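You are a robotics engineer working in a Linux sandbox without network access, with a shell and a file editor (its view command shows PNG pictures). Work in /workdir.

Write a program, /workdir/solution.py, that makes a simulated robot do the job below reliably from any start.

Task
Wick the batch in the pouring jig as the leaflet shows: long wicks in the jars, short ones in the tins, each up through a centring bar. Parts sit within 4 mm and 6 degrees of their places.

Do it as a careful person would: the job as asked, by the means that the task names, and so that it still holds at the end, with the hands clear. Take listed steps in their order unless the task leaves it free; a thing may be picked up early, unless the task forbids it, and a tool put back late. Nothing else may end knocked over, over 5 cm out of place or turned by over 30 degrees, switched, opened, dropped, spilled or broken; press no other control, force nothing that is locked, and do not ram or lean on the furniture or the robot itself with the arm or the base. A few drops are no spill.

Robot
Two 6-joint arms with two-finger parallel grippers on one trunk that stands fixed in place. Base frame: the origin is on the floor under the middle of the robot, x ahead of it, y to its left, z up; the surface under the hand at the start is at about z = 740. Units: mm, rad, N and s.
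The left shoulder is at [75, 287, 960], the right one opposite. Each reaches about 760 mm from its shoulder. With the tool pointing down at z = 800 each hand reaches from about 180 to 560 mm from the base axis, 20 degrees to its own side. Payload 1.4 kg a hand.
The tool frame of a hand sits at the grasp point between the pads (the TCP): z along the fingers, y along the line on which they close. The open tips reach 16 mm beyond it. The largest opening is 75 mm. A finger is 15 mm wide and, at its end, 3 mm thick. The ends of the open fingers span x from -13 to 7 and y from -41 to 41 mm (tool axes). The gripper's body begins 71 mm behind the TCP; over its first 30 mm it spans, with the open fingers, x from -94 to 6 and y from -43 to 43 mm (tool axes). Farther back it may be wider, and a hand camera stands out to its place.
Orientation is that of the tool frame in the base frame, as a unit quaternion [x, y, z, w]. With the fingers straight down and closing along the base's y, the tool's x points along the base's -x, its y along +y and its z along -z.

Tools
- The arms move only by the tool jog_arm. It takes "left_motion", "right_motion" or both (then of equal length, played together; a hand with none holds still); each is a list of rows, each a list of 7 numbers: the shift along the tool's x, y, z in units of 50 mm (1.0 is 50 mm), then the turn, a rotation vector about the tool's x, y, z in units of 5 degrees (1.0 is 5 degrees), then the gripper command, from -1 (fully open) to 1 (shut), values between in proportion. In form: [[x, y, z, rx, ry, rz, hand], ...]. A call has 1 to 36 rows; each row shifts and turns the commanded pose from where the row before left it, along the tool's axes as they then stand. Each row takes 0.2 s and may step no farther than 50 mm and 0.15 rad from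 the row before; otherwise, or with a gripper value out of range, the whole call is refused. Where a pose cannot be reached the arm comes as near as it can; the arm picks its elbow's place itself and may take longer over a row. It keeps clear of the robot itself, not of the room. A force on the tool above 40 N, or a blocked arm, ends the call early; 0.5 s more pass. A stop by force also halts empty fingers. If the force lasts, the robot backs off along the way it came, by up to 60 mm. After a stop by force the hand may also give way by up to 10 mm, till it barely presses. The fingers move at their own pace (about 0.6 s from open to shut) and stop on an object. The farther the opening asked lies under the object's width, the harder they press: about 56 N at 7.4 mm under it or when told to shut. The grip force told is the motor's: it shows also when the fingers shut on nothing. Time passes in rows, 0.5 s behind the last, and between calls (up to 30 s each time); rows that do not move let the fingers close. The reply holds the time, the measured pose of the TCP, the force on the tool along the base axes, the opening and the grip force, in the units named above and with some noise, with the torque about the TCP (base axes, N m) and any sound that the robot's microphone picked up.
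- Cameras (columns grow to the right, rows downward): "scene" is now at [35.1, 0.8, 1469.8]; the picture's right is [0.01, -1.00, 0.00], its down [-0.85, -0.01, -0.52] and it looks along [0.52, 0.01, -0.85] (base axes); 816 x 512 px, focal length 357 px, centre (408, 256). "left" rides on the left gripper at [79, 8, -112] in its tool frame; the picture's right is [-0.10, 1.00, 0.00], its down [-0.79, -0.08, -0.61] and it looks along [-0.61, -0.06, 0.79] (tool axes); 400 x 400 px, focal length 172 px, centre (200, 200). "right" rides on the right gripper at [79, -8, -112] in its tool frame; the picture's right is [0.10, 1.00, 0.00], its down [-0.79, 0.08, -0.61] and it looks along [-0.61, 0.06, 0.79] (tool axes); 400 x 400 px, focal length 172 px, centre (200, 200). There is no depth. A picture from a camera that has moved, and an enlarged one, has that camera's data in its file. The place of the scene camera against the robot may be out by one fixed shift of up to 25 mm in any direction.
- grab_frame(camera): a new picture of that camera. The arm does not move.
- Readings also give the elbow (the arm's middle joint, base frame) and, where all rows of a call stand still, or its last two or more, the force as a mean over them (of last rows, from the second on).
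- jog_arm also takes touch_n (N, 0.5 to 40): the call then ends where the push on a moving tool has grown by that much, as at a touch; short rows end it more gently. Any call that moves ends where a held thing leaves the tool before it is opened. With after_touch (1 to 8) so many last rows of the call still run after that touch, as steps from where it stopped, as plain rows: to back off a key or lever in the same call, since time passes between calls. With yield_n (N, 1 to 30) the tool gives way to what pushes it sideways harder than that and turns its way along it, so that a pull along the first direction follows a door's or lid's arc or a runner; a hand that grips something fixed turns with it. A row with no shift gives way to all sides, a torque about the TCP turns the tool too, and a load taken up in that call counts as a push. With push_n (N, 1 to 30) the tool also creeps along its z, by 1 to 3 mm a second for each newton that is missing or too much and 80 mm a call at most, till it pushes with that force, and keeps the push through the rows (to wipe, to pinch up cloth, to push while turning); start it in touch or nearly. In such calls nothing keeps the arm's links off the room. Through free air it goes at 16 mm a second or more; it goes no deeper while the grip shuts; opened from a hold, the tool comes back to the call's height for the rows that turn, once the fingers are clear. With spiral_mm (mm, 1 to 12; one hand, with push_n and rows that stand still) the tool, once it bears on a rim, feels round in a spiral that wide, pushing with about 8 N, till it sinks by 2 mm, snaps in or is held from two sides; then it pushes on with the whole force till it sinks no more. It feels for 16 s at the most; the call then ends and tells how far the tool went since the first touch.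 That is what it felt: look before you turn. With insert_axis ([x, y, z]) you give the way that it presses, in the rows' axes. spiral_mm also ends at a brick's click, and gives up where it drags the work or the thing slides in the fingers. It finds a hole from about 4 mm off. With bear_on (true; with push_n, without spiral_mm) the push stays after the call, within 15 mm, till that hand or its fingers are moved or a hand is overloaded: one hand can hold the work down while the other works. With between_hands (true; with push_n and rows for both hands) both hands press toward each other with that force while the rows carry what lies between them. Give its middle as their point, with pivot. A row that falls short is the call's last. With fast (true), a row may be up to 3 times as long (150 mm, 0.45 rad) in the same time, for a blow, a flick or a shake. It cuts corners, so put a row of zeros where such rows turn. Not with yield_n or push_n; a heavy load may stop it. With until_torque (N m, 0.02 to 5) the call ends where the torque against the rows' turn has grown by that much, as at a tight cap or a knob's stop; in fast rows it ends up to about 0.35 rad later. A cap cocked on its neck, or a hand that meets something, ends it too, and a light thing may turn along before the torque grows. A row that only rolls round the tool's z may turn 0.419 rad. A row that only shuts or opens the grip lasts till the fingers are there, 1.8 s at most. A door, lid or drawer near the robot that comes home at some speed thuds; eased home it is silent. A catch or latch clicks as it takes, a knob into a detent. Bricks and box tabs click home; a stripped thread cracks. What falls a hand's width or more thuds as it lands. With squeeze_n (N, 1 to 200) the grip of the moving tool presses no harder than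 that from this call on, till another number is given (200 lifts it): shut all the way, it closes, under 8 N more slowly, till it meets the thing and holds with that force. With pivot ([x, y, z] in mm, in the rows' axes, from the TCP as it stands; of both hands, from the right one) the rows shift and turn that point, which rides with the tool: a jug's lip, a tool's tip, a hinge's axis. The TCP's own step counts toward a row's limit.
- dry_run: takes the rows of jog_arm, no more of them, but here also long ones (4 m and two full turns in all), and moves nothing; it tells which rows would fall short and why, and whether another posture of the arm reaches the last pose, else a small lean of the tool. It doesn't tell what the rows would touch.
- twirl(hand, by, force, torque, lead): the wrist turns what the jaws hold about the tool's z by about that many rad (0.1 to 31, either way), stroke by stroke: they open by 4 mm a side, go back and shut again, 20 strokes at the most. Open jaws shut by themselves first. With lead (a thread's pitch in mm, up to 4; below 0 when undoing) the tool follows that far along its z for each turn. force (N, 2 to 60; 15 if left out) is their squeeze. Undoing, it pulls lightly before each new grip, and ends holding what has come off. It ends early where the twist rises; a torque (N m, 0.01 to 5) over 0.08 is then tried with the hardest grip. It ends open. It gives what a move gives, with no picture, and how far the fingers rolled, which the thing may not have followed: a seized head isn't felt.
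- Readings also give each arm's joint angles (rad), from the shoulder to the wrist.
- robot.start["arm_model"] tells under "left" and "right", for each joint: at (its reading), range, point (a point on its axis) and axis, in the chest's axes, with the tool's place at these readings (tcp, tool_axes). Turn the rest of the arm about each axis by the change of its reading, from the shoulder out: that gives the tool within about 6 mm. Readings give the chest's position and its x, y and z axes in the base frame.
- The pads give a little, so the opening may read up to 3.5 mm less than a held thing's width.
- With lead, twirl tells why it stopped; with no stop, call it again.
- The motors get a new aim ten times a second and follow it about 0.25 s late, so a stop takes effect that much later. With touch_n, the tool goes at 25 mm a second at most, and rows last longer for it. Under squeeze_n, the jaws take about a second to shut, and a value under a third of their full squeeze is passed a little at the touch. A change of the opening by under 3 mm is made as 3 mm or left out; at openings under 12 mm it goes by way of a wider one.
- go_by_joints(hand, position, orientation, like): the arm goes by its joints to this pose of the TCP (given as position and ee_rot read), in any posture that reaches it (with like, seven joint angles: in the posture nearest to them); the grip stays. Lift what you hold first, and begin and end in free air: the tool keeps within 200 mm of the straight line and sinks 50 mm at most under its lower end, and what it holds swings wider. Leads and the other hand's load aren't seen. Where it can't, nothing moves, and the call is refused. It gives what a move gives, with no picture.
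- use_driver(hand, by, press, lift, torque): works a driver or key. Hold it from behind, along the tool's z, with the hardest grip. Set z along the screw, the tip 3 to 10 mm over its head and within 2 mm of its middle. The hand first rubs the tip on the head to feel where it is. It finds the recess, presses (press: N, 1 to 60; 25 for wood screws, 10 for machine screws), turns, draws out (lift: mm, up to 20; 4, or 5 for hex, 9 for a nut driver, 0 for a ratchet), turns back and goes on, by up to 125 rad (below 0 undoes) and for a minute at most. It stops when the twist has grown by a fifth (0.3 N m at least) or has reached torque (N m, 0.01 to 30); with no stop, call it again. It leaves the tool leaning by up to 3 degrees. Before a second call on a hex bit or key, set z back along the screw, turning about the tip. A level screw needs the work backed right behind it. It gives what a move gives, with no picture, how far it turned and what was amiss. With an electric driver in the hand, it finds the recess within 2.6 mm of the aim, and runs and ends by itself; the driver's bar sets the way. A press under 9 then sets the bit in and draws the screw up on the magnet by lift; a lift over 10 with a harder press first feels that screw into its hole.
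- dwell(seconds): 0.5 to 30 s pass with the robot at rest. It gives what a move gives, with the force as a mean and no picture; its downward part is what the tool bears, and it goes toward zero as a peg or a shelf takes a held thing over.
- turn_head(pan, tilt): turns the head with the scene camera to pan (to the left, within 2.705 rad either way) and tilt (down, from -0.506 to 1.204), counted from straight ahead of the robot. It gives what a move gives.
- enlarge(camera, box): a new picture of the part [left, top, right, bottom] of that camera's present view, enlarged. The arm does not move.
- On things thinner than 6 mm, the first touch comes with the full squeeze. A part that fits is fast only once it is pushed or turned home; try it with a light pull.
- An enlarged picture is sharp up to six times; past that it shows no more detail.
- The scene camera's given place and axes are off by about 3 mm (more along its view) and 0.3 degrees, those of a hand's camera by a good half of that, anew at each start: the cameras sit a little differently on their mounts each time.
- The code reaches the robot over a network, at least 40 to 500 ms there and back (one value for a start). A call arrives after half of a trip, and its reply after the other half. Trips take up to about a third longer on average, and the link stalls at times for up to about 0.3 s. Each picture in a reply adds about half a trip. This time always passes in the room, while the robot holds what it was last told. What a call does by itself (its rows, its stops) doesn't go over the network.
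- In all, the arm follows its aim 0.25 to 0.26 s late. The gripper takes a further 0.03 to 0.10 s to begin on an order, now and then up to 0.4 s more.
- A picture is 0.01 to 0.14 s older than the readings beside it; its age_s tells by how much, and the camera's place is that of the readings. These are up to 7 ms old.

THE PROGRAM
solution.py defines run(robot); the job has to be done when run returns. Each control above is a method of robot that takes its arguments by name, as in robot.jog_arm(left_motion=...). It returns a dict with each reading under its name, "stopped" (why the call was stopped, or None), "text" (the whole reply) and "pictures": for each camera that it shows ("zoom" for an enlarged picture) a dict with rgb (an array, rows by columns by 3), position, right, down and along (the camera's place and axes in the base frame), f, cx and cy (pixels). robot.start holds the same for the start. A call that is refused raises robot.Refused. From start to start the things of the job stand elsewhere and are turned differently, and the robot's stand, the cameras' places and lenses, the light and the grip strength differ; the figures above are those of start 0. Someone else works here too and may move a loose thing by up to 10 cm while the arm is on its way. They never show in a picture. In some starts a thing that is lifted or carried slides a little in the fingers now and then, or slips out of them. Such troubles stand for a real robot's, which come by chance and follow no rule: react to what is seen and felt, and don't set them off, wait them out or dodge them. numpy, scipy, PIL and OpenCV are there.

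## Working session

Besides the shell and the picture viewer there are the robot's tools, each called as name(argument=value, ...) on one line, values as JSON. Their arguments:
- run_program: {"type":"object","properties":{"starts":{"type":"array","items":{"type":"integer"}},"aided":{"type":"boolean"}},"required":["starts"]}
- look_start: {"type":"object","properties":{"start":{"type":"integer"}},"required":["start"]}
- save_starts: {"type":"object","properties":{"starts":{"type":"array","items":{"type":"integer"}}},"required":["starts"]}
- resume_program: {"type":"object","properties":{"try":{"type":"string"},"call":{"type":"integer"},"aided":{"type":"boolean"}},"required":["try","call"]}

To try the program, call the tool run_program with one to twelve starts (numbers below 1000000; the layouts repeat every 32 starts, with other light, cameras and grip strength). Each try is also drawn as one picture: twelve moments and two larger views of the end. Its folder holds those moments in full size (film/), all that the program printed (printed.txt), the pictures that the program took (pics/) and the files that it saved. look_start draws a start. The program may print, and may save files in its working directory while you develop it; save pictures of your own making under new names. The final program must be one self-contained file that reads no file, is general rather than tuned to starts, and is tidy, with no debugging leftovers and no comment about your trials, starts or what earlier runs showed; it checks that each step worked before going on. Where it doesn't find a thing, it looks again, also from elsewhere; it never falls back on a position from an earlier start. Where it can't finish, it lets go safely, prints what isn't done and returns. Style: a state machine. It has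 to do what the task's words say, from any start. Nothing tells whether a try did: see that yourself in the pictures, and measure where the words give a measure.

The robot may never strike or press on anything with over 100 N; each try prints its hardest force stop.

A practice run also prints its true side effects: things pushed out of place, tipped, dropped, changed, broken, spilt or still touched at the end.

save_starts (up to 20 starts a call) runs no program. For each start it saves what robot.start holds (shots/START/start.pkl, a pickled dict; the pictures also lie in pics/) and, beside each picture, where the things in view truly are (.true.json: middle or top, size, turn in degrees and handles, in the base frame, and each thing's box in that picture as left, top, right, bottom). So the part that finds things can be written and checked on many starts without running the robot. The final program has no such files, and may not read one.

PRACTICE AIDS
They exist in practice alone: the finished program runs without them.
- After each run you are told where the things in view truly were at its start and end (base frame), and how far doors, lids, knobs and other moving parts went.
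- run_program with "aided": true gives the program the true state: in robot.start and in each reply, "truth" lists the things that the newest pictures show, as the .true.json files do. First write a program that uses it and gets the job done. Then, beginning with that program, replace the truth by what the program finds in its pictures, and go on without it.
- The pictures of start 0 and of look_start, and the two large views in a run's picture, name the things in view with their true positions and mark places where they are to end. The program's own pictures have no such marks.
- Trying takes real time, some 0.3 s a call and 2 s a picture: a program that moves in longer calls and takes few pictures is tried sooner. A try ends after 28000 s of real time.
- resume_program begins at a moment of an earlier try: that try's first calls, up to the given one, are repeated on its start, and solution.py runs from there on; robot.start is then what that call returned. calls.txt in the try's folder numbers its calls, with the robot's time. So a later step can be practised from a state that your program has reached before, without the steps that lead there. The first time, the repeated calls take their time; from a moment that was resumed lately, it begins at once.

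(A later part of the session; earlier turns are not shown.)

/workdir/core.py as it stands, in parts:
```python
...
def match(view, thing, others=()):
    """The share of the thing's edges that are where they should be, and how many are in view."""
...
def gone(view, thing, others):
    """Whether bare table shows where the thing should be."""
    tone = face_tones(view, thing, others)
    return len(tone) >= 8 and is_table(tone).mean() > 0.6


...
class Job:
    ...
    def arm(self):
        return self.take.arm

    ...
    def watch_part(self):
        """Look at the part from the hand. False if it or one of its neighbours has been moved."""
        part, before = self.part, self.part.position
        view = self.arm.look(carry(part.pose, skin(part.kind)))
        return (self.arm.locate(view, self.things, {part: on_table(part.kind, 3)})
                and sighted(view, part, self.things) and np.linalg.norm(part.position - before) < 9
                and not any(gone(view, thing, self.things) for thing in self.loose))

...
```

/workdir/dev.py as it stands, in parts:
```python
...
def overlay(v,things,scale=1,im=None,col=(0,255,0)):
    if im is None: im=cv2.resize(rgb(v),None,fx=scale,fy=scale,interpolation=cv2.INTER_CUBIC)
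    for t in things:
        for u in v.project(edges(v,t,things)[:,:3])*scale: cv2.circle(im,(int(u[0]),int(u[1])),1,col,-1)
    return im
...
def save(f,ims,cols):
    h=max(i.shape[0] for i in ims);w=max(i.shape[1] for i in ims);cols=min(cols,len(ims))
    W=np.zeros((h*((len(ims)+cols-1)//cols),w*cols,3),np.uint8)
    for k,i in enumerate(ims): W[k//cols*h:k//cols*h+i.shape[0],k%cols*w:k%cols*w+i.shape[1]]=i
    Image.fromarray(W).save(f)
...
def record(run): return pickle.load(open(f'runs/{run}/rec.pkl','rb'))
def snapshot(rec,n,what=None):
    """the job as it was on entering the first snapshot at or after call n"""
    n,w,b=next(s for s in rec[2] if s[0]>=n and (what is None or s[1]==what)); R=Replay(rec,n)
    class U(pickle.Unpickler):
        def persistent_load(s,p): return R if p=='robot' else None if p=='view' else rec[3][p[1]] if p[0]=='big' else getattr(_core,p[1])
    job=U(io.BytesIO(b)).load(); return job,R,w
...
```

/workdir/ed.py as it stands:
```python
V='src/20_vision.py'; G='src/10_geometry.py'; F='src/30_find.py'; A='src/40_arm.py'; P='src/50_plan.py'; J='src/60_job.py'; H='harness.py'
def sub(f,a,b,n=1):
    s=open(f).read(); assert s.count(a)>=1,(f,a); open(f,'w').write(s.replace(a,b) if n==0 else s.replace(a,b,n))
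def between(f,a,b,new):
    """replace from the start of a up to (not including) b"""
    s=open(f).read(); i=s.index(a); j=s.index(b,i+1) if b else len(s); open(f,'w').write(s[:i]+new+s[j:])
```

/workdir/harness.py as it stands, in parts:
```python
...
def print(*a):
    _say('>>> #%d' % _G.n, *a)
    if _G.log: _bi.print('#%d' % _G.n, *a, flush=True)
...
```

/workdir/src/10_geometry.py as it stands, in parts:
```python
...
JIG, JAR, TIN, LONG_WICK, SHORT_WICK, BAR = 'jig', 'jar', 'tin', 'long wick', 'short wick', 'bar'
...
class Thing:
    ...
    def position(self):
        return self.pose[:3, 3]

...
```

View /workdir/v/m.png

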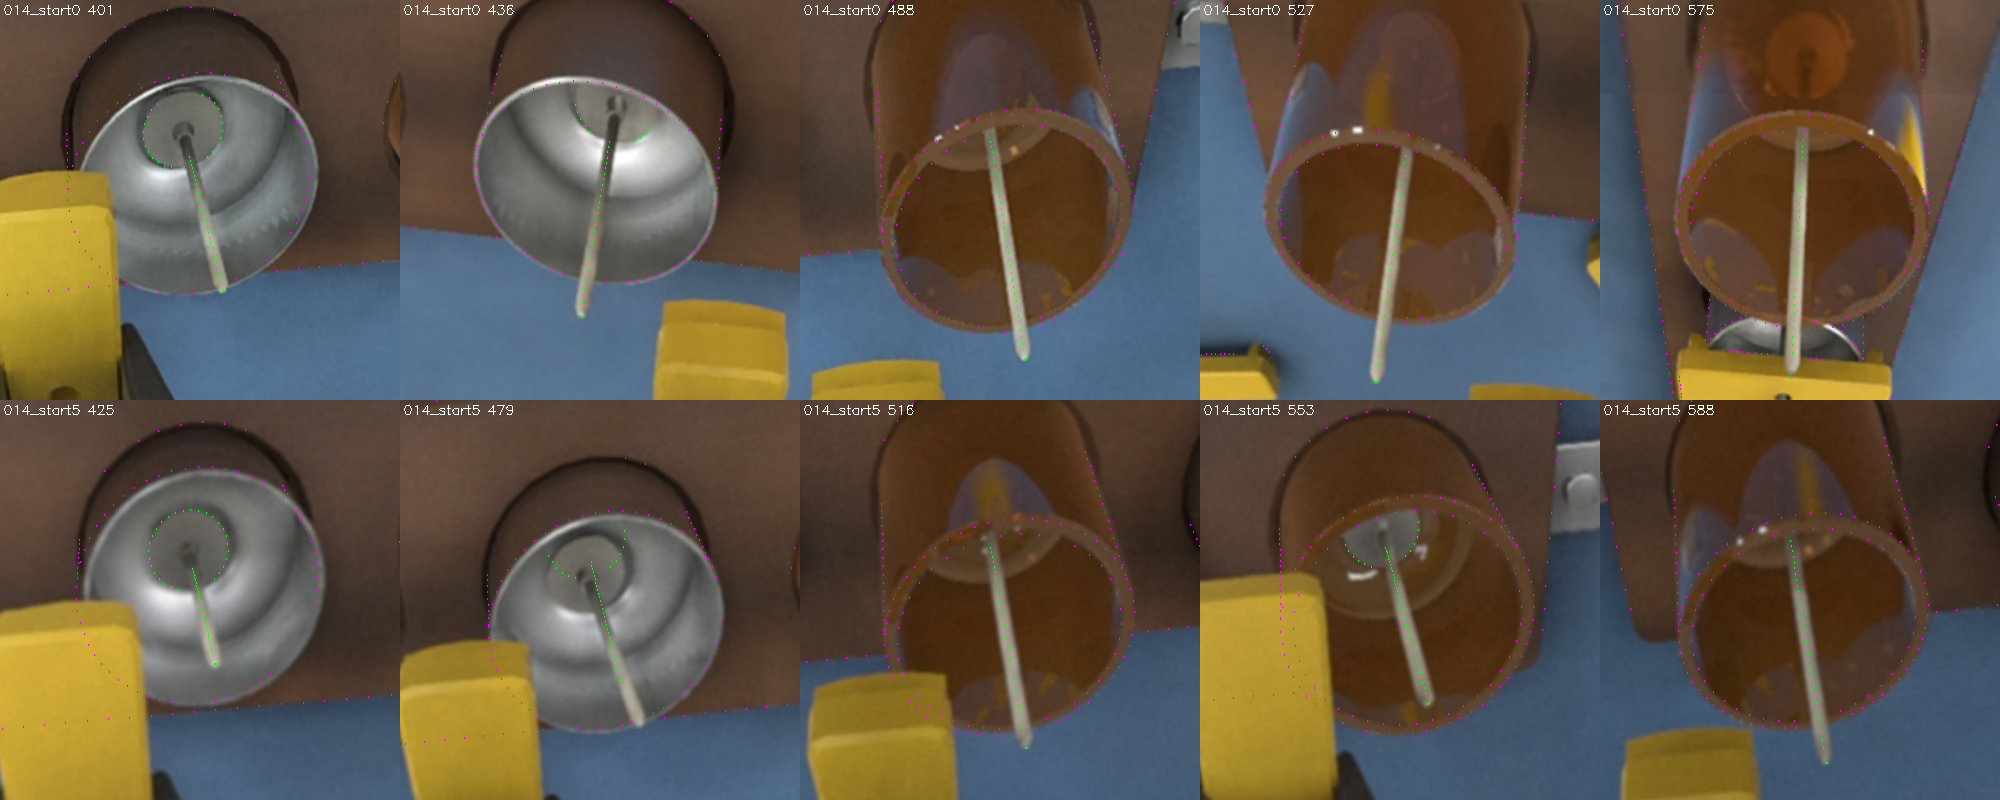

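```bash
cd /workdir; grep -n -A4 "#200 t=288" runs/014_start5/log.txt | cut -c1-200; grep -A3 "#455 t=" runs/014_start5/log.txt | cut -c1-200; cat > t18.py <<'E'
from dev import *
rec=record(sys.argv[1]); ims=[]
for n in map(int,sys.argv[2:]):
    job,R,w=snapshot(rec,n,'watch_part'); ok=job.watch_part(); v=job.arm.view
    print(n,R.n,ok,[(t.kind,t.position[:2].round(),round(match(v,t,job.things)[0],2),match(v,t,job.things)[1],gone(v,t,job.things) if t.kind!=JIG else '') for t in job.things if match(v,t,job.things)[1]>7])
    im=overlay(v,job.things); ims.append(cv2.resize(im,(800,800),interpolation=cv2.INTER_AREA))
save('v/m.png',ims,2)
E
python t18.py 014_start5 200 455
```

```text
72:#200 t=288 CHOOSE short wick at [542.  409.8] -> 1 left tilt 0 az 120/75 open 30 gap 89/12
73-  #204 part False s=0.69 loc [-0.  -1.2  0.6 -0.5  0.  -0.2] |  true-est [-1.3 -1.1 -0. ] tilt 0/0.0
74->>> #204 Setback: things have moved round the short wick
75-#211 SURVEY {'bar': 5, 'short wick': 2, 'long wick': 3} [1, 1, 1, 1, 1]
76-#211 t=305 CHOOSE short wick at [542.1 409.8] -> 1 left tilt 0 az 120/75 open 30 gap 89/12
#455 t=652 CHOOSE bar at [262.4 203.7] -> 3 left tilt 0 az -60/-0 open 40 gap 27/23
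  #458 part True s=1.0 loc [ 0.9 -0.5  0.3 -0.1 -0.3  0.3] |  true-est [ 0.7 -0.5  0. ] tilt 0/0.0 yaw 0.5
  #461 part False s=0.0 loc [ 0.4 -1.2  0.2 -0.3 -0.3 -0.1] |  true-est [ 3.8 49.   0. ] tilt 0/0.0 yaw -5.5
>>> #461 Setback: things have moved round the bar
200 204 False [('jig', array([424., 113.]), 0.9, 63, ''), ('bar', array([324., 275.]), 0.98, 41, np.False_), ('short wick', array([543., 411.]), 0.85, 59, np.False_), ('jar', array([423., 273.]), 0.61, 95, np.False_)]
455 458 True [('jig', array([424., 113.]), 0.95, 167, ''), ('bar', array([263., 204.]), 0.94, 89, np.False_), ('bar', array([324., 275.]), 0.51, 79, np.False_), ('bar', array([329., 122.]), 0.76, 68, np.False_), ('bar', array([321.,  39.]), 0.91, 67, np.False_), ('jar', array([423., 273.]), 0.65, 128, np.False_), ('long wick', array([427., 274.]), 0.9, 30, False), ('tin', array([423., 191.]), 0.71, 58, False), ('short wick', array([424., 194.]), 0.86, 14, False), ('bar', array([424., 194.]), 0.65, 60, np.False_), ('jar', array([425., 113.]), 0.04, 23, False), ('tin', array([422.,  32.]), 0.69, 26, False)]
```

View /workdir/v/m.png

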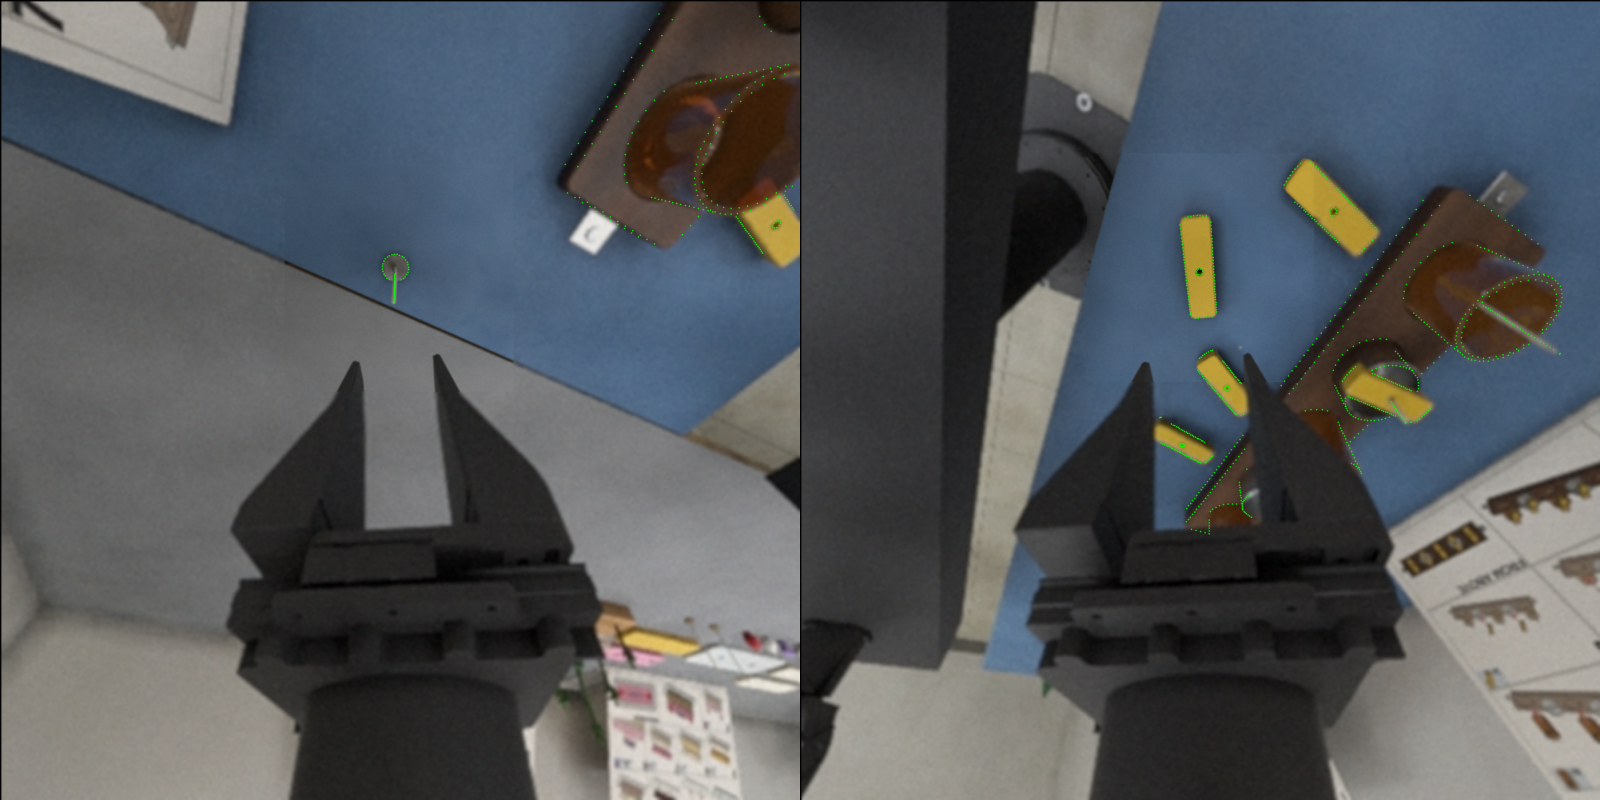

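```bash
cd /workdir; wc -l src/*.py harness.py dev.py ed.py; cat src/10_geometry.py src/20_vision.py
```

```text
  161 src/10_geometry.py
  315 src/20_vision.py
  241 src/30_find.py
  310 src/40_arm.py
  143 src/50_plan.py
  354 src/60_job.py
  108 harness.py
   63 dev.py
    6 ed.py
 1701 total
"""Wick a batch of candles in the pouring jig.

Tins go into pockets 2 and 4 and jars into 1, 3 and 5; then come the short wicks, the long
wicks, and the centring bars, first on the tins and then on the jars.

The head camera finds the things. Each hand camera then fits edge models of the jig and the
parts, which tells where the hand really is and how a part sits in it. Units: mm and rad.
"""
import collections
import enum
import functools
import itertools

import cv2
import numpy as np
from scipy.optimize import linear_sum_assignment
from scipy.spatial import ConvexHull, cKDTree
from scipy.spatial.transform import Rotation

# --------------------------------------------------------------------------------------
# The things of the job. Each has its origin in the middle of its foot, with z up.
# --------------------------------------------------------------------------------------

TABLE = 740.0
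JIG, JAR, TIN, LONG_WICK, SHORT_WICK, BAR = 'jig', 'jar', 'tin', 'long wick', 'short wick', 'bar'
FINGERS = 'fingers'
VESSELS = (JAR, TIN)
WICKS = (LONG_WICK, SHORT_WICK)
COUNT = {JAR: 3, TIN: 2, LONG_WICK: 3, SHORT_WICK: 2, BAR: 5}
HEIGHT = {JIG: 20.5, JAR: 68.0, TIN: 40.0, LONG_WICK: 98.0, SHORT_WICK: 70.0, BAR: 16.0}
HALF = {JIG: (45.0, 205.0), BAR: (35.0, 10.0)}
PITCH, POCKET_RADIUS, POCKET_MOUTH = 80.0, 27.6, 29.5
VESSEL_RADIUS, DISC_RADIUS, STEM_RADIUS = 27.0, 10.0, 1.6
SEAT, FLOOR, LUG = 12.5, 5.2, 6.0
UP = np.array([0.0, 0.0, 1.0])


def turn(axis, angle):
    """The rotation about the axis 'x', 'y' or 'z'."""
    c, s = np.cos(angle), np.sin(angle)
    i, j = {'x': (1, 2), 'y': (2, 0), 'z': (0, 1)}[axis]
    matrix = np.eye(3)
    matrix[i, i], matrix[i, j], matrix[j, i], matrix[j, j] = c, -s, s, c
    return matrix


def frame(position=(0, 0, 0), rotation=None):
    pose = np.eye(4)
    pose[:3, 3] = position
    if rotation is not None:
        pose[:3, :3] = rotation
    return pose


def inverse(pose):
    return frame(-pose[:3, 3] @ pose[:3, :3], pose[:3, :3].T)


def carry(pose, points):
    return np.asarray(points, float) @ pose[:3, :3].T + pose[:3, 3]


def nudge(pose, step):
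    """The pose shifted by step[:3] and turned about its own origin by step[3:]."""
    spin = cv2.Rodrigues(np.asarray(step[3:], float))[0]
    return frame(pose[:3, 3] + step[:3], spin @ pose[:3, :3])


def step_between(start, end):
    """The step that nudges one pose into the other."""
    spin = Rotation.from_matrix(end[:3, :3] @ start[:3, :3].T)
    return np.r_[end[:3, 3] - start[:3, 3], spin.as_rotvec()]


def shifted(pose, shift):
    return frame(pose[:3, 3] + shift, pose[:3, :3])


def raised(pose, height):
    """The pose, lifted to this height if it is lower."""
    return shifted(pose, max(height - pose[2, 3], 0) * UP)


def heading(pose):
    return np.arctan2(pose[1, 0], pose[0, 0])


def wrap(angle, period=2 * np.pi):
    return (angle + period / 2) % period - period / 2


def unit(vectors):
    return vectors / (np.linalg.norm(vectors, axis=-1, keepdims=True) + 1e-12)


def grid(*axes):
    return np.stack(np.meshgrid(*axes, indexing='ij'), -1).reshape(-1, len(axes)).astype(float)


def compass(count):
    """Level unit vectors, evenly spread."""
    angle = (np.arange(count) + 0.5) * 2 * np.pi / count
    return np.stack([np.cos(angle), np.sin(angle), np.zeros(count)], 1)


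def faces(corners):
    """The planes (normal, offset) of the convex solid round these corners."""
    return np.unique(ConvexHull(corners).equations.round(4), axis=0)


def blocked(eye, points, planes):
    """Which points a convex solid hides from the eye."""
    at_eye = planes[:, :3] @ eye + planes[:, 3]
    slope = (points - eye) @ planes[:, :3].T
    cut = -at_eye / np.where(np.abs(slope) < 1e-9, 1e-9, slope)
    enter = np.where(slope < 0, cut, 0.0).max(1)
    leave = np.where(slope >= 0, cut, 1.0).min(1)
    return enter < leave


@functools.lru_cache(None)
def solid(kind):
    """A convex stand-in for the thing, for what it hides."""
    top = HEIGHT[kind]
    if kind in HALF:
        (x, y), bottom = HALF[kind], LUG if kind == BAR else 0.0
        return faces(grid([-x - 0.5, x + 0.5], [-y - 0.5, y + 0.5], [bottom, top - 0.1]))
    rim = compass(16) * (VESSEL_RADIUS + 1.0 if kind in VESSELS else STEM_RADIUS + 1.0)
    return faces(np.vstack([rim, rim + top * UP]))


class Thing:
    """The jig or a part, where it is believed to be."""

    def __init__(self, kind, pose):
        self.kind, self.pose, self.pinched = kind, pose, False

    def hides(self, eye, points):
        """Which points the thing hides from the eye. Vessels and pockets can be looked into."""
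        back, top = inverse(self.pose), HEIGHT[self.kind]
        eye, points = carry(back, eye), carry(back, points)
        hidden = blocked(eye, points, solid(self.kind))
        if self.kind in (JIG, *VESSELS) and eye[2] > top:
            mouth = eye + (points - eye) * (eye[2] - top) / np.maximum(eye[2] - points[:, 2:], 1)
            middle = np.round(points / PITCH) * [0, PITCH * (self.kind == JIG), 0]
            hidden &= np.max([np.hypot(*(at - middle)[:, :2].T) for at in (mouth, points)], 0) > VESSEL_RADIUS - 4
        return hidden

    @property
    def position(self):
        return self.pose[:3, 3]

    @property
    def top(self):
        return carry(self.pose, HEIGHT[self.kind] * UP)


def standing(kind, xy, yaw=0.0):
    return Thing(kind, frame([xy[0], xy[1], TABLE], turn('z', yaw)))


# --------------------------------------------------------------------------------------
# Pictures, and edge models fitted to them
# --------------------------------------------------------------------------------------

STEP, YELLOW, RIDGE = range(3)
YELLOWNESS = unit(np.array([0.5, 0.5, -1.0]))
FAINT = 0.06


class View:
    """A picture and enlarged parts of it, pasted into one."""

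    def __init__(self, pictures):
        pictures = sorted(pictures, key=lambda picture: picture['f'])
        sharpest = pictures[-1]
        axes = np.stack([sharpest[name] for name in ('right', 'down', 'along')], 1)
        self.pose = frame(sharpest['position'], Rotation.from_matrix(axes).as_matrix())
        self.f = sharpest['f']
        boxes = np.array([np.r_[-p['cx'], -p['cy'], np.array(p['rgb'].shape[1::-1]) - (p['cx'], p['cy'])]
                          * self.f / p['f'] for p in pictures])
        self.centre = -boxes[:, :2].min(0)
        size = tuple((boxes[:, 2:].max(0) + self.centre).astype(int))
        rgb = np.zeros((size[1], size[0], 3), np.uint8)
        self.grain = np.zeros(size[::-1], np.float32)
        for picture, box in zip(pictures, boxes + np.tile(self.centre, 2)):
            scale = self.f / picture['f']
            warp = np.c_[scale * np.eye(2), box[:2] + scale / 2 - 0.5]
            cv2.warpAffine(np.ascontiguousarray(picture['rgb'], np.uint8), warp, size, rgb,
                           cv2.INTER_CUBIC, cv2.BORDER_TRANSPARENT)
            left, top, right, bottom = np.round(box + scale * np.array([3, 3, -3, -3])).astype(int)
            self.grain[top:bottom, left:right] = scale
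        self.tone = cv2.GaussianBlur(np.log(rgb.astype(np.float32) + 12), (0, 0), 0.7)
        self.screens = []

    @property
    def eye(self):
        return self.pose[:3, 3]

    def depth(self, points):
        return (points - self.eye) @ self.pose[:3, 2]

    def project(self, points):
        local = (points - self.eye) @ self.pose[:3, :3]
        return self.centre + self.f * local[..., :2] / np.maximum(local[..., 2:], 1.0)

    def sample(self, pixels, image=None):
        image = self.tone if image is None else image
        flat = pixels.reshape(-1, 2)
        padded = np.zeros((len(flat) // 1024 + 1, 1024, 2), np.float32)
        padded.reshape(-1, 2)[:len(flat)] = np.clip(flat - 0.5, -9, 9999)
        found = cv2.remap(image, padded, None, cv2.INTER_LINEAR, borderMode=cv2.BORDER_REPLICATE)
        return found.reshape(-1, *image.shape[2:])[:len(flat)].reshape(*pixels.shape[:-1], *image.shape[2:])

    def shows(self, points, others=()):
        """Which points lie in the picture with neither the gripper nor these things before them."""
        seen = (self.depth(points) > 30) & (self.sample(self.project(points), self.grain) > 0.9)
        for pose, planes in self.screens:
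            back = inverse(self.pose @ pose)
            seen[seen] = ~blocked(carry(back, self.eye), carry(back, points[seen]), planes)
        for thing in others:
            seen[seen] = ~thing.hides(self.eye, points[seen])
        return seen


def line(start, end, count, outward, style=STEP):
    """Edge marks, one a row: point, direction, outward side, style."""
    start, end = np.array(start, float), np.array(end, float)
    points = start + (np.arange(count)[:, None] + 0.5) / count * (end - start)
    return np.c_[points, np.tile(np.r_[unit(end - start), outward, style], (count, 1))]


def ring(centre, radius, count, eye=None, facing=(-2, 2)):
    """Edge marks on a level circle, where its outward side faces the eye by so much."""
    out = compass(count)
    points = np.array(centre, float) + radius * out
    marks = np.c_[points, np.cross(UP, out), out, np.full(count, STEP)]
    if eye is None:
        return marks
    toward = (out * unit((eye - points) * [1, 1, 0])).sum(1)
    return marks[(toward > facing[0]) & (toward < facing[1])]


def box_edges(low, high, eye, spacing, style, inset, creases=False):
    """Edge marks on a box's outline, and with creases also between the faces in view."""
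    corners, marks = np.array([low, high], float), []
    for along in range(3):
        i, j = (axis for axis in range(3) if axis != along)
        for a, b in itertools.product((0, 1), repeat=2):
            lit = [(eye[axis] - corners[side, axis]) * (2 * side - 1) > 0 for axis, side in ((i, a), (j, b))]
            if sum(lit) == 1 or (creases and all(lit)):
                ends, outward = corners.copy(), np.zeros(3)
                ends[:, i], ends[:, j] = corners[a, i], corners[b, j]
                ends[:, along] += inset, -inset
                outward[i], outward[j] = 2 * a - 1, 2 * b - 1
                count = int((ends[1, along] - ends[0, along]) / spacing)
                if count > 0:
                    marks.append(line(*ends, count, unit(outward), style))
    return np.vstack(marks)


def jig_edges(eye):
    (x, y), top = HALF[JIG], HEIGHT[JIG]
    marks = [box_edges((0.1 - x, 0.1 - y, 0.8), (x - 0.1, y - 0.1, top), eye, 6, STEP, 9, creases=True)]
    for offset in PITCH * np.arange(-2, 3):
        marks += [ring((0, offset, top + 1.5), POCKET_MOUTH, 36, eye, (0.5, 2)),
                  ring((0, offset, top - 1.5), POCKET_RADIUS, 36, eye, (-2, -0.5)),
                  ring((0, offset, SEAT + 0.5), POCKET_RADIUS, 36, eye, (-2, -0.5))]
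    return np.vstack(marks)


def vessel_edges(kind, eye):
    top, radius = HEIGHT[kind], VESSEL_RADIUS - 0.2
    marks = [ring((top - 0.5) * UP, radius, 60)]
    if kind == JAR:
        marks.append(ring(top * UP, radius - 2.7, 40))
    away = np.hypot(*eye[:2])
    if away > radius + 5:
        marks.append(ring(1.2 * UP, radius + 0.2, 48, eye, (0.1, 2)))
        for side in (-1, 1):
            out = turn('z', side * np.arccos(radius / away)) @ (eye * [1, 1, 0]) / away
            marks.append(line(radius * out + 3 * UP, radius * out + (top - 3) * UP, int(top / 4), out))
    return np.vstack(marks)


def wick_edges(kind, eye, pinched):
    """A pinched wick gives along the line of the fingers, so the sides of its foot tell nothing."""
    top, toward = HEIGHT[kind], unit(eye * [1, 1, 0])
    across = np.cross(UP, toward)
    tip = line(top * UP - 0.3 * across, top * UP + 0.3 * across, 3, UP)
    foot = [ring(1.3 * UP, DISC_RADIUS, 96, eye, facing) for facing in ((-0.97, -0.8), (0.85, 2))] if pinched else \
        [ring(1.3 * UP, DISC_RADIUS, 32, eye, (-0.95, 2))]
    return np.vstack([*foot, tip, line(14 * UP, (top - 3) * UP, int(top / 2.5), across, RIDGE)])


def bar_edges(eye):
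    (x, y), top = HALF[BAR], HEIGHT[BAR]
    body = box_edges((0.3 - x, -y, LUG + 0.2), (x - 0.3, y, top - 0.3), eye, 2.0, YELLOW, 2.5)
    unclear = (body[:, 2] < top - 1) & (np.abs(body[:, 0]) > 23)
    lugs = ring(0.3 * UP, 33.0, 100, eye, (0.5, 2))
    lugs[:, 9] = YELLOW
    return np.vstack([body[~unclear], lugs[np.abs(lugs[:, 1]) < 8], ring((top - 0.5) * UP, 2.2, 10)])


def finger_edges():
    """The outline of the open fingers, in the tool frame."""
    outer = np.array([[8, 39.8, 5.8], [8, 43.2, -13.2], [8, 44.2, -17.2], [8, 50.7, -32.2]])
    inner = np.array([[-5, 37.5, 13.8], [-10, 37.5, 8.3], [-11, 37.5, 6.8], [-20, 37.5, -4.2]])
    return np.vstack([line(*(path[k:k + 2] * [1, side, 1]), 10, (0, out * side, 0))
                      for side in (-1, 1) for path, out in ((outer, 1), (inner, -1)) for k in (0, 2)])


def edges(view, thing, others=()):
    """The thing's edge marks that the view should show, in the base frame."""
    eye, kind = carry(inverse(thing.pose), view.eye), thing.kind
    marks = (jig_edges(eye) if kind == JIG else bar_edges(eye) if kind == BAR else
             vessel_edges(kind, eye) if kind in VESSELS else
             wick_edges(kind, eye, thing.pinched) if kind in WICKS else finger_edges())
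    marks[:, :9] = (marks[:, :9].reshape(-1, 3) @ thing.pose[:3, :3].T).reshape(-1, 9)
    marks[:, :3] += thing.position
    return marks[view.shows(marks[:, :3], [other for other in others if other is not thing])]


class Probe:
    """Edge marks as they lie in a view, with the means to feel for the edges there."""

    def __init__(self, view, marks):
        self.view, self.points, self.style = view, marks[:, :3], marks[:, 9]
        self.pixels = view.project(self.points)
        self.along = unit(view.project(self.points + 0.1 * marks[:, 3:6]) - self.pixels)
        self.across = self.along[:, ::-1] * [-1, 1]
        outward = view.project(self.points + 0.1 * marks[:, 6:9]) - self.pixels
        self.across *= np.where((self.across * outward).sum(1) < 0, -1, 1)[:, None]
        self.scale = view.f / view.depth(self.points)
        self.grain = np.maximum(view.sample(self.pixels, view.grain), 0.3 * self.scale)

    def strength(self, pixels, blur=0.0):
        """How much each of these pixels (..., marks, 2) looks like its mark's edge."""
        ridge = self.style == RIDGE
        gap = np.maximum(self.grain, blur * self.scale) + ridge * 1.2 * STEM_RADIUS * self.scale
        inner, outer = (self.view.sample(pixels + side * gap[:, None] * self.across) for side in (-1, 1))
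        found = np.linalg.norm(inner - outer, axis=-1)
        yellow = self.style == YELLOW
        found[..., yellow] = np.maximum((inner - outer)[..., yellow, :] @ YELLOWNESS, 0)
        if ridge.any():
            spread = (0.6 * STEM_RADIUS * self.scale[:, None] * self.across)[ridge]
            middle = sum(self.view.sample(pixels[..., ridge, :] + side * spread) for side in (-1, 0, 1)) / 3
            both = ((middle - inner[..., ridge, :]) * (middle - outer[..., ridge, :])).sum(-1)
            found[..., ridge] = np.sqrt(np.maximum(both, 0))
        return found

    def seek(self, reach):
        """How far (mm) across each mark the likeliest edge within reach lies, and its strength."""
        reach = np.maximum(reach * self.scale, 2.0 * self.grain)
        share = np.linspace(-1, 1, 25)
        pixels = self.pixels + (share[:, None] * reach)[..., None] * self.across
        found = sum(self.strength(pixels + side * self.grain[:, None] * self.along) for side in (-1, 0, 1)) / 3
        peak = (found[1:-1] >= found[:-2]) & (found[1:-1] > found[2:])
        best = (found[1:-1] * peak * np.exp(-share[1:-1, None] ** 2)).argmax(0)
        column = np.arange(len(best))
        before, at, after = (found[best + k, column] for k in range(3))
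        fine = np.clip(0.5 * (before - after) / np.minimum(before - 2 * at + after, -1e-6), -0.5, 0.5)
        return (share[best + 1] + fine / 12) * reach / self.scale, at * peak[best, column]

    def sway(self, about):
        """How far (mm) each mark moves across itself for a small step of its body about a point."""
        axes = self.view.pose[:3, :3]
        slant = (self.across * (self.pixels - self.view.centre)).sum(1) / self.view.f
        push = self.across @ axes[:, :2].T - slant[:, None] * axes[:, 2]
        return np.c_[push, np.cross(self.points - about, push)]

    def score(self, steps, about, blur):
        """How well the marks lie on edges after each of these steps of their body."""
        spins = Rotation.from_rotvec(steps[:, 3:]).as_matrix()
        scores = []
        for part in np.array_split(np.arange(len(steps)), len(steps) // 500 + 1):
            points = (self.points - about) @ spins[part].transpose(0, 2, 1) + about + steps[part, None, :3]
            found = self.strength(self.view.project(points), blur)
            scores.append((found / (found + 0.25)).mean(1))
        return np.concatenate(scores)


def match(view, thing, others=()):
    """The share of the thing's edges that are where they should be, and how many are in view."""
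    marks = edges(view, thing, others)
    if len(marks) < 8:
        return 0.0, len(marks)
    probe = Probe(view, marks)
    offset, strength = probe.seek(2.0)
    near = np.abs(offset) < 0.5 + 0.5 * probe.grain / probe.scale
    return float(np.mean(near & (strength > FAINT))), len(marks)


def fit(view, beliefs, others=(), doubt=None, about=None, taken=(0,) * 6, hunches=None, reaches=(3, 2, 1.5, 1.2)):
    """Move things, and with a doubt the camera too, till their edges lie on those in the view.

    beliefs maps each thing to the covariance of a step of it; doubt is that of the camera's
    step about a point, of which some may be taken already. hunches has steps of things to
    begin from. Gives the camera's whole step and what doubt is left of it.
    """
    things = list(beliefs)
    about = view.eye.copy() if about is None else about
    pivot, starts = frame(about), [thing.pose for thing in things]
    mount = inverse(nudge(pivot, taken)) @ view.pose
    prior = np.zeros((len(things) * 6 + 6,) * 2)
    for k, covariance in enumerate([np.zeros((6, 6)) if doubt is None else doubt, *beliefs.values()]):
        prior[6 * k:6 * k + 6, 6 * k:6 * k + 6] = np.linalg.inv(covariance + 1e-10 * np.eye(6))
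    steps, normal = np.hstack([taken, *((hunches or {}).get(thing, np.zeros(6)) for thing in things)]), prior
    for k, thing in enumerate(things, 1):
        thing.pose = nudge(thing.pose, steps[6 * k:6 * k + 6])
    for reach in reaches:
        slopes, gaps, noises = [np.zeros((0, len(prior)))], [[]], [[]]
        for k, thing in enumerate(things, 1):
            marks = edges(view, thing, others)
            if len(marks) < 8:
                continue
            probe = Probe(view, marks)
            offset, strength = probe.seek(reach)
            slope = np.zeros((len(marks), len(prior)))
            slope[:, :6], slope[:, 6 * k:6 * k + 6] = -probe.sway(about), probe.sway(thing.position)
            found = strength > FAINT
            slopes.append(slope[found])
            gaps.append((offset + slope @ steps)[found])
            noises.append((0.25 + 0.3 * probe.grain / probe.scale)[found])
        slope, gap, noise = np.vstack(slopes), np.concatenate(gaps), np.concatenate(noises)
        for slack in (reach, reach / 2, reach / 4):
            weight = 0.15 / noise ** 2 / (1 + ((gap - slope @ steps) / np.maximum(noise, slack)) ** 2)
            normal = prior + slope.T @ (weight[:, None] * slope)
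            steps = np.linalg.solve(normal, slope.T @ (weight * gap))
        view.pose = nudge(pivot, steps[:6]) @ mount
        for k, thing in enumerate(things, 1):
            thing.pose = nudge(starts[k - 1], steps[6 * k:6 * k + 6])
    return steps[:6], np.linalg.inv(normal)[:6, :6]


def spread(*sizes):
    """The covariance of a step with these standard deviations, in mm and in degrees."""
    return np.diag(np.r_[sizes[:3], np.radians(sizes[3:])] ** 2)


def on_table(kind, size):
    """The covariance of a thing that stands upright somewhere near its believed place."""
    return spread(size, size, 0, 0, 0, 2 * size if kind in HALF else 0)


def catch(view, thing, others, steps, blur=1.5):
    """Move the thing by the one of these steps that lays its edges best."""
    marks = edges(view, thing, others)
    if len(marks) >= 8:
        scores = Probe(view, marks).score(steps, thing.position, blur)
        thing.pose = nudge(thing.pose, steps[scores.argmax()])


def hunt(view, marks, about, covariance, count):
    """The step of the marks' body, from among those the covariance allows, that lays them best."""
    best = np.zeros(6)
    if len(marks) < 8:
        return best
    probe, random = Probe(view, marks), np.random.default_rng(0)
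    sway = probe.sway(about)
    for _ in range(8):
        width = np.sqrt(np.mean(((sway @ covariance) * sway).sum(1)))
        steps = best + random.multivariate_normal(np.zeros(6), covariance, count, check_valid='ignore')
        steps[0] = best
        leaders = steps[np.argsort(-probe.score(steps, about, np.clip(width / 3, 0.5, 5)))[:count // 50]]
        best, covariance = leaders[0], 0.15 * covariance + 0.15 * np.cov(leaders.T)
        if width < 2:
            break
    return best


def level_steps(kind, reach):
    shifts = np.arange(-reach, reach + 0.1, 1.5)
    return grid(shifts, shifts, [0], [0], [0], np.radians([-8, -4, 0, 4, 8]) if kind == BAR else [0])
```

```bash
cd /workdir; cat src/30_find.py
```

```text
# --------------------------------------------------------------------------------------
# Finding things anywhere on the table
# --------------------------------------------------------------------------------------

AREA_LOW, AREA_HIGH = np.array([130.0, -680.0]), np.array([860.0, 620.0])


def warmth(tone):
    return tone[..., 0] - tone[..., 2]


def is_yellow(tone):
    return (tone @ YELLOWNESS > 0.36) & (tone[..., 0] - tone[..., 1] < 0.29)


def is_table(tone):
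    return warmth(tone) < -0.25


def plan_view(view, height, mm):
    """The view as from straight above, true to scale at this height over the table."""
    axes = view.pose[:3, :3]
    plane = np.c_[[0, mm, 0], [mm, 0, 0], np.r_[AREA_LOW, TABLE + height] - view.eye]
    lens = np.array([[view.f, 0, view.centre[0] - 0.5], [0, view.f, view.centre[1] - 0.5], [0, 0, 1]])
    size = tuple(((AREA_HIGH - AREA_LOW) / mm).astype(int)[::-1])
    return cv2.warpPerspective(view.tone, lens @ axes.T @ plane, size,
                               flags=cv2.INTER_LINEAR | cv2.WARP_INVERSE_MAP, borderMode=cv2.BORDER_REPLICATE)


def kernel_grid(reach, mm):
    steps = np.arange(-int(reach / mm), int(reach / mm) + 1) * mm
    return np.meshgrid(steps, steps, indexing='ij')


def peaks(response, least, apart, most):
    """The highest separate peaks, as (row, column)."""
    top = cv2.dilate(response, np.ones((apart, apart), np.uint8))
    cells = np.argwhere((response == top) & (response > least))
    return cells[np.argsort(-response[tuple(cells.T)])[:most]]


def oblongs(mask, half, yaws, mm, least, most):
    """Places and turns at which an oblong of this size fills the mask."""
    x, y = kernel_grid(np.hypot(*half) + 10, mm)
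    responses = []
    for yaw in yaws:
        c, s = np.cos(yaw), np.sin(yaw)
        outside = np.maximum(np.abs(c * x + s * y) - half[0], np.abs(c * y - s * x) - half[1])
        inner, border = outside < 0, (outside > 3) & (outside < 9)
        kernel = inner / inner.sum() - 0.5 * border / border.sum()
        responses.append(cv2.filter2D(mask.astype(np.float32), -1, kernel))
    which = np.argmax(responses, 0)
    return [(AREA_LOW + cell * mm, yaws[which[tuple(cell)]])
            for cell in peaks(np.max(responses, 0), least, int(24 / mm), most)]


def circles(view, height, radius, most):
    """Places of level circles at this height over the table."""
    flat = cv2.GaussianBlur(plan_view(view, height, 1.0), (0, 0), 0.8)
    gx, gy = cv2.Sobel(flat, -1, 0, 1) / 8, cv2.Sobel(flat, -1, 1, 0) / 8
    xx, yy, xy = (gx * gx).sum(2), (gy * gy).sum(2), (gx * gy).sum(2)
    size = np.sqrt(xx + yy) + 1e-6
    weight = 1 / (size * (size + 0.03))
    x, y = kernel_grid(radius + 3, 1.0)
    band = np.exp(-0.5 * (np.hypot(x, y) - radius) ** 2)
    double = 2 * np.arctan2(y, x)
    response = (cv2.filter2D(weight * (xx - yy), -1, band * np.cos(double) / band.sum())
                + cv2.filter2D(weight * 2 * xy, -1, band * np.sin(double) / band.sum()))
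    return [AREA_LOW + cell for cell in peaks(response, 0.12, 9, most)]


def find_jig(view):
    """The jig in a head view. Its known size also sets the view's camera right."""
    flat = plan_view(view, HEIGHT[JIG], 3.0)
    wood = (warmth(flat) > 0.2) & ~is_yellow(flat)
    for xy, yaw in oblongs(wood, HALF[JIG], np.radians(np.arange(-30, 31, 2)), 3.0, 0.4, 1):
        jig, given = standing(JIG, xy, yaw), view.pose
        rises = np.arange(-30, 31, 3)[:, None] * unit(jig.top - view.eye)
        steps = np.vstack([level_steps(JIG, 9) + np.r_[rise, 0, 0, 0] for rise in rises])
        catch(view, jig, [], steps, blur=2.0)
        view.pose = shifted(given, (TABLE - jig.position[2]) * UP)
        jig.pose[2, 3] = TABLE
        fit(view, {jig: on_table(JIG, 20)}, doubt=spread(0, 0, 10, 0.25, 0.25, 0.25), reaches=(5, 3, 2, 1.5, 1.2, 1.2))
        if match(view, jig)[0] > 0.5:
            return jig
        view.pose = given
    return None


def footprint_gap(one, other):
    """Roughly how far apart two things stand (below 0 where they would overlap)."""
    if one.kind in HALF:
        rim = grid(*(np.linspace(-half, half, int(half / 4) + 2) for half in HALF[one.kind]), [0])
    else:
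        rim = compass(16) * (VESSEL_RADIUS if one.kind in VESSELS else DISC_RADIUS)
    local = carry(inverse(other.pose) @ one.pose, rim)[:, :2]
    if other.kind in HALF:
        return (np.abs(local) - HALF[other.kind]).max(1).min()
    return np.hypot(*local.T).min() - (VESSEL_RADIUS if other.kind in VESSELS else DISC_RADIUS)


def stem_share(view, wick, others, low, high):
    """The share of the stem between these heights that the view shows; None if it is hidden."""
    across = np.cross(UP, unit(view.eye - wick.position))
    marks = line(carry(wick.pose, low * UP), carry(wick.pose, high * UP), 16, across, RIDGE)
    marks = marks[view.shows(marks[:, :3], [other for other in others if other is not wick])]
    if len(marks) < 5:
        return None
    offset, strength = Probe(view, marks).seek(2.5)
    return float(np.mean((np.abs(offset) < 1.0) & (strength > FAINT)))


def stem_end(view, wick, others):
    """How far beyond its believed tip the wick's stem is seen to end; None if no end shows."""
    top, across = HEIGHT[wick.kind], np.cross(UP, unit(view.eye - wick.position))
    marks = line(carry(wick.pose, (top - 20) * UP), carry(wick.pose, (top + 20) * UP), 80, across, RIDGE)
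    offset, strength = Probe(view, marks).seek(1.5)
    stem = strength * (np.abs(offset) < 1.0)
    shown = view.shows(marks[:, :3], [other for other in others if other is not wick])
    stem = np.where(shown, stem / (stem + 0.1), np.nan)
    runs = np.lib.stride_tricks.sliding_window_view(stem, 12).mean(1)
    drops = np.nan_to_num(runs[:-12] - runs[12:])
    rounding = STEM_RADIUS * (1 / np.linalg.norm(np.cross(unit(wick.top - view.eye), wick.pose[:3, 2])) - 1)
    return (drops.argmax() + 12) / 2 - 20 - rounding if drops.max() > 0.35 else None


def place_by_tip(view, wick, others):
    """Move an upright wick along the line of sight till its tip is where the view has it."""
    beyond = stem_end(view, wick, others)
    if beyond is not None:
        ray = wick.top + beyond * UP - view.eye
        wick.pose = shifted(wick.pose, beyond * (UP - ray / ray[2]))
    return beyond is not None


def tones(view, thing, others, points):
    """The colours at those of these points of the thing that are in view."""
    points = carry(thing.pose, points)
    return view.sample(view.project(points[view.shows(points, [o for o in others if o is not thing])]))


def face_tones(view, thing, others):
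    """The colours of a bar's top, a vessel's mouth or a wick's foot."""
    if thing.kind == BAR:
        points = grid(np.linspace(-30, 30, 10), [-5, 5], [HEIGHT[BAR]])
    elif thing.kind in VESSELS:
        points = np.vstack([compass(12) * radius for radius in (8, 19)]) + HEIGHT[thing.kind] * UP
    else:
        points = compass(12) * 6.5 + UP
    return tones(view, thing, others, points)


def right_colour(view, thing, others):
    """Whether the thing is amber, yellow or bare metal, as its kind asks."""
    tone = face_tones(view, thing, others)
    right = (is_yellow(tone) if thing.kind == BAR else warmth(tone) > 0.25 if thing.kind == JAR else
             np.abs(warmth(tone)) < 0.35)
    return len(right) < 4 or right.mean() > 0.6


def gone(view, thing, others):
    """Whether bare table shows where the thing should be."""
    tone = face_tones(view, thing, others)
    return len(tone) >= 8 and is_table(tone).mean() > 0.6


def on_cloth(view, thing, others):
    """Whether the table's own colour shows round the thing's foot."""
    radius = {BAR: 24, JAR: 36, TIN: 36}.get(thing.kind, 17)
    tone = tones(view, thing, others, compass(24) * radius)
    return len(tone) > 0 and is_table(tone).mean() > (0.5 if thing.kind in WICKS else 0.25)


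def sighting(view, thing, others):
    """How sure (0 to 1) the view makes it that the thing is there; None if it is hidden."""
    share, count = match(view, thing, others)
    if count < (40 if thing.kind in VESSELS else 20):
        return None
    if thing.kind in WICKS:
        stem = stem_share(view, thing, others, 14, HEIGHT[thing.kind] - 4)
        share = min(share, 1.0 if stem is None else stem)
    return share * right_colour(view, thing, others)


def sighted(view, thing, others):
    return (sighting(view, thing, others) or 0.0) > (0.7 if thing.kind in WICKS else 0.55)


def find_parts(view, known):
    """The parts that stand on the table in this view, apart from the known things."""
    bars = oblongs(is_yellow(plan_view(view, 13, 1.5)), HALF[BAR], np.radians(np.arange(0, 180, 7.5)), 1.5, 0.25, 12)
    rounds = [[standing(JAR, xy) for xy in circles(view, HEIGHT[JAR], VESSEL_RADIUS - 1, 20)]
              + [standing(TIN, xy) for xy in circles(view, HEIGHT[TIN], VESSEL_RADIUS - 0.5, 20)],
              [standing(BAR, xy, yaw) for xy, yaw in bars],
              [standing(SHORT_WICK, xy) for xy in circles(view, 1.0, DISC_RADIUS, 90)]]
    found = []
    for guesses in rounds:
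        rated = []
        for thing in guesses:
            others = known + found
            if all(footprint_gap(thing, other) > -8 for other in others) \
                    and on_cloth(view, thing, others) and right_colour(view, thing, others):
                catch(view, thing, others, level_steps(thing.kind, 6 if thing.kind == BAR else 3))
                fit(view, {thing: on_table(thing.kind, 4)}, others, reaches=(2, 1.5))
                rated.append((sighting(view, thing, others) or 0.0, thing))
        for _, thing in sorted(rated, key=lambda entry: -entry[0]):
            others = known + found
            if all(footprint_gap(thing, other) > -3 for other in others) and sighted(view, thing, others):
                found.append(thing)
    for wick in found:
        if wick.kind in WICKS and (stem_share(view, wick, known + found, 74, 94) or 0.0) > 0.6:
            wick.kind = LONG_WICK
    return found


def surroundings(view, things):
    """Points on what else stands about, such as leaflets and other kits, and on the table."""
    mm = 4.0
    flat = plan_view(view, 0, mm)
    index = grid(*map(np.arange, flat.shape[:2]))
    cells = np.insert(AREA_LOW + mm * index, 2, TABLE, axis=1)
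    shown = view.shows(cells, things).reshape(flat.shape[:2])
    table = is_table(flat) & shown
    colourful = (cv2.erode(np.uint8(shown), np.ones((5, 5))) > 0) & ~table & (np.ptp(flat, axis=2) > 0.24)
    colourful = cv2.morphologyEx(np.uint8(colourful & (flat.max(2) > 4.2)), cv2.MORPH_OPEN, np.ones((3, 3)))
    pale = np.uint8(shown & (flat.min(2) > np.median(flat[table][:, 2]) + 0.05))
    points = []
    for contour in cv2.findContours(pale, cv2.RETR_EXTERNAL, cv2.CHAIN_APPROX_SIMPLE)[0]:
        sheet = cv2.fillConvexPoly(np.zeros_like(pale), cv2.convexHull(contour), 1)
        if cv2.contourArea(contour) * mm ** 2 > 80 ** 2 and sheet[-1].any():
            colourful[sheet > 0] = 0
            columns = np.flatnonzero(sheet.any(0) & (np.cumsum(table, 0)[-1] > 25))[::2]
            foot = np.c_[AREA_LOW + mm * np.c_[sheet.argmax(0)[columns], columns], np.full(len(columns), TABLE)]
            points += [foot + height * np.array([0.55, 0, 1]) for height in range(0, 200, 12)]
    marked = cells[(colourful.ravel() > 0) & (index % 2 == 0).all(1)]
    rays = (view.eye - marked) / (view.eye[2] - TABLE)
    points += [marked + height * rays for height in (10, 28, 46)]
    cloth = cv2.erode(cv2.morphologyEx(np.uint8(table), cv2.MORPH_CLOSE, np.ones((35, 35))), np.ones((21, 21)))
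    return np.vstack(points), cells[(cloth.ravel() > 0) & (index % 4 == 0).all(1)]
```

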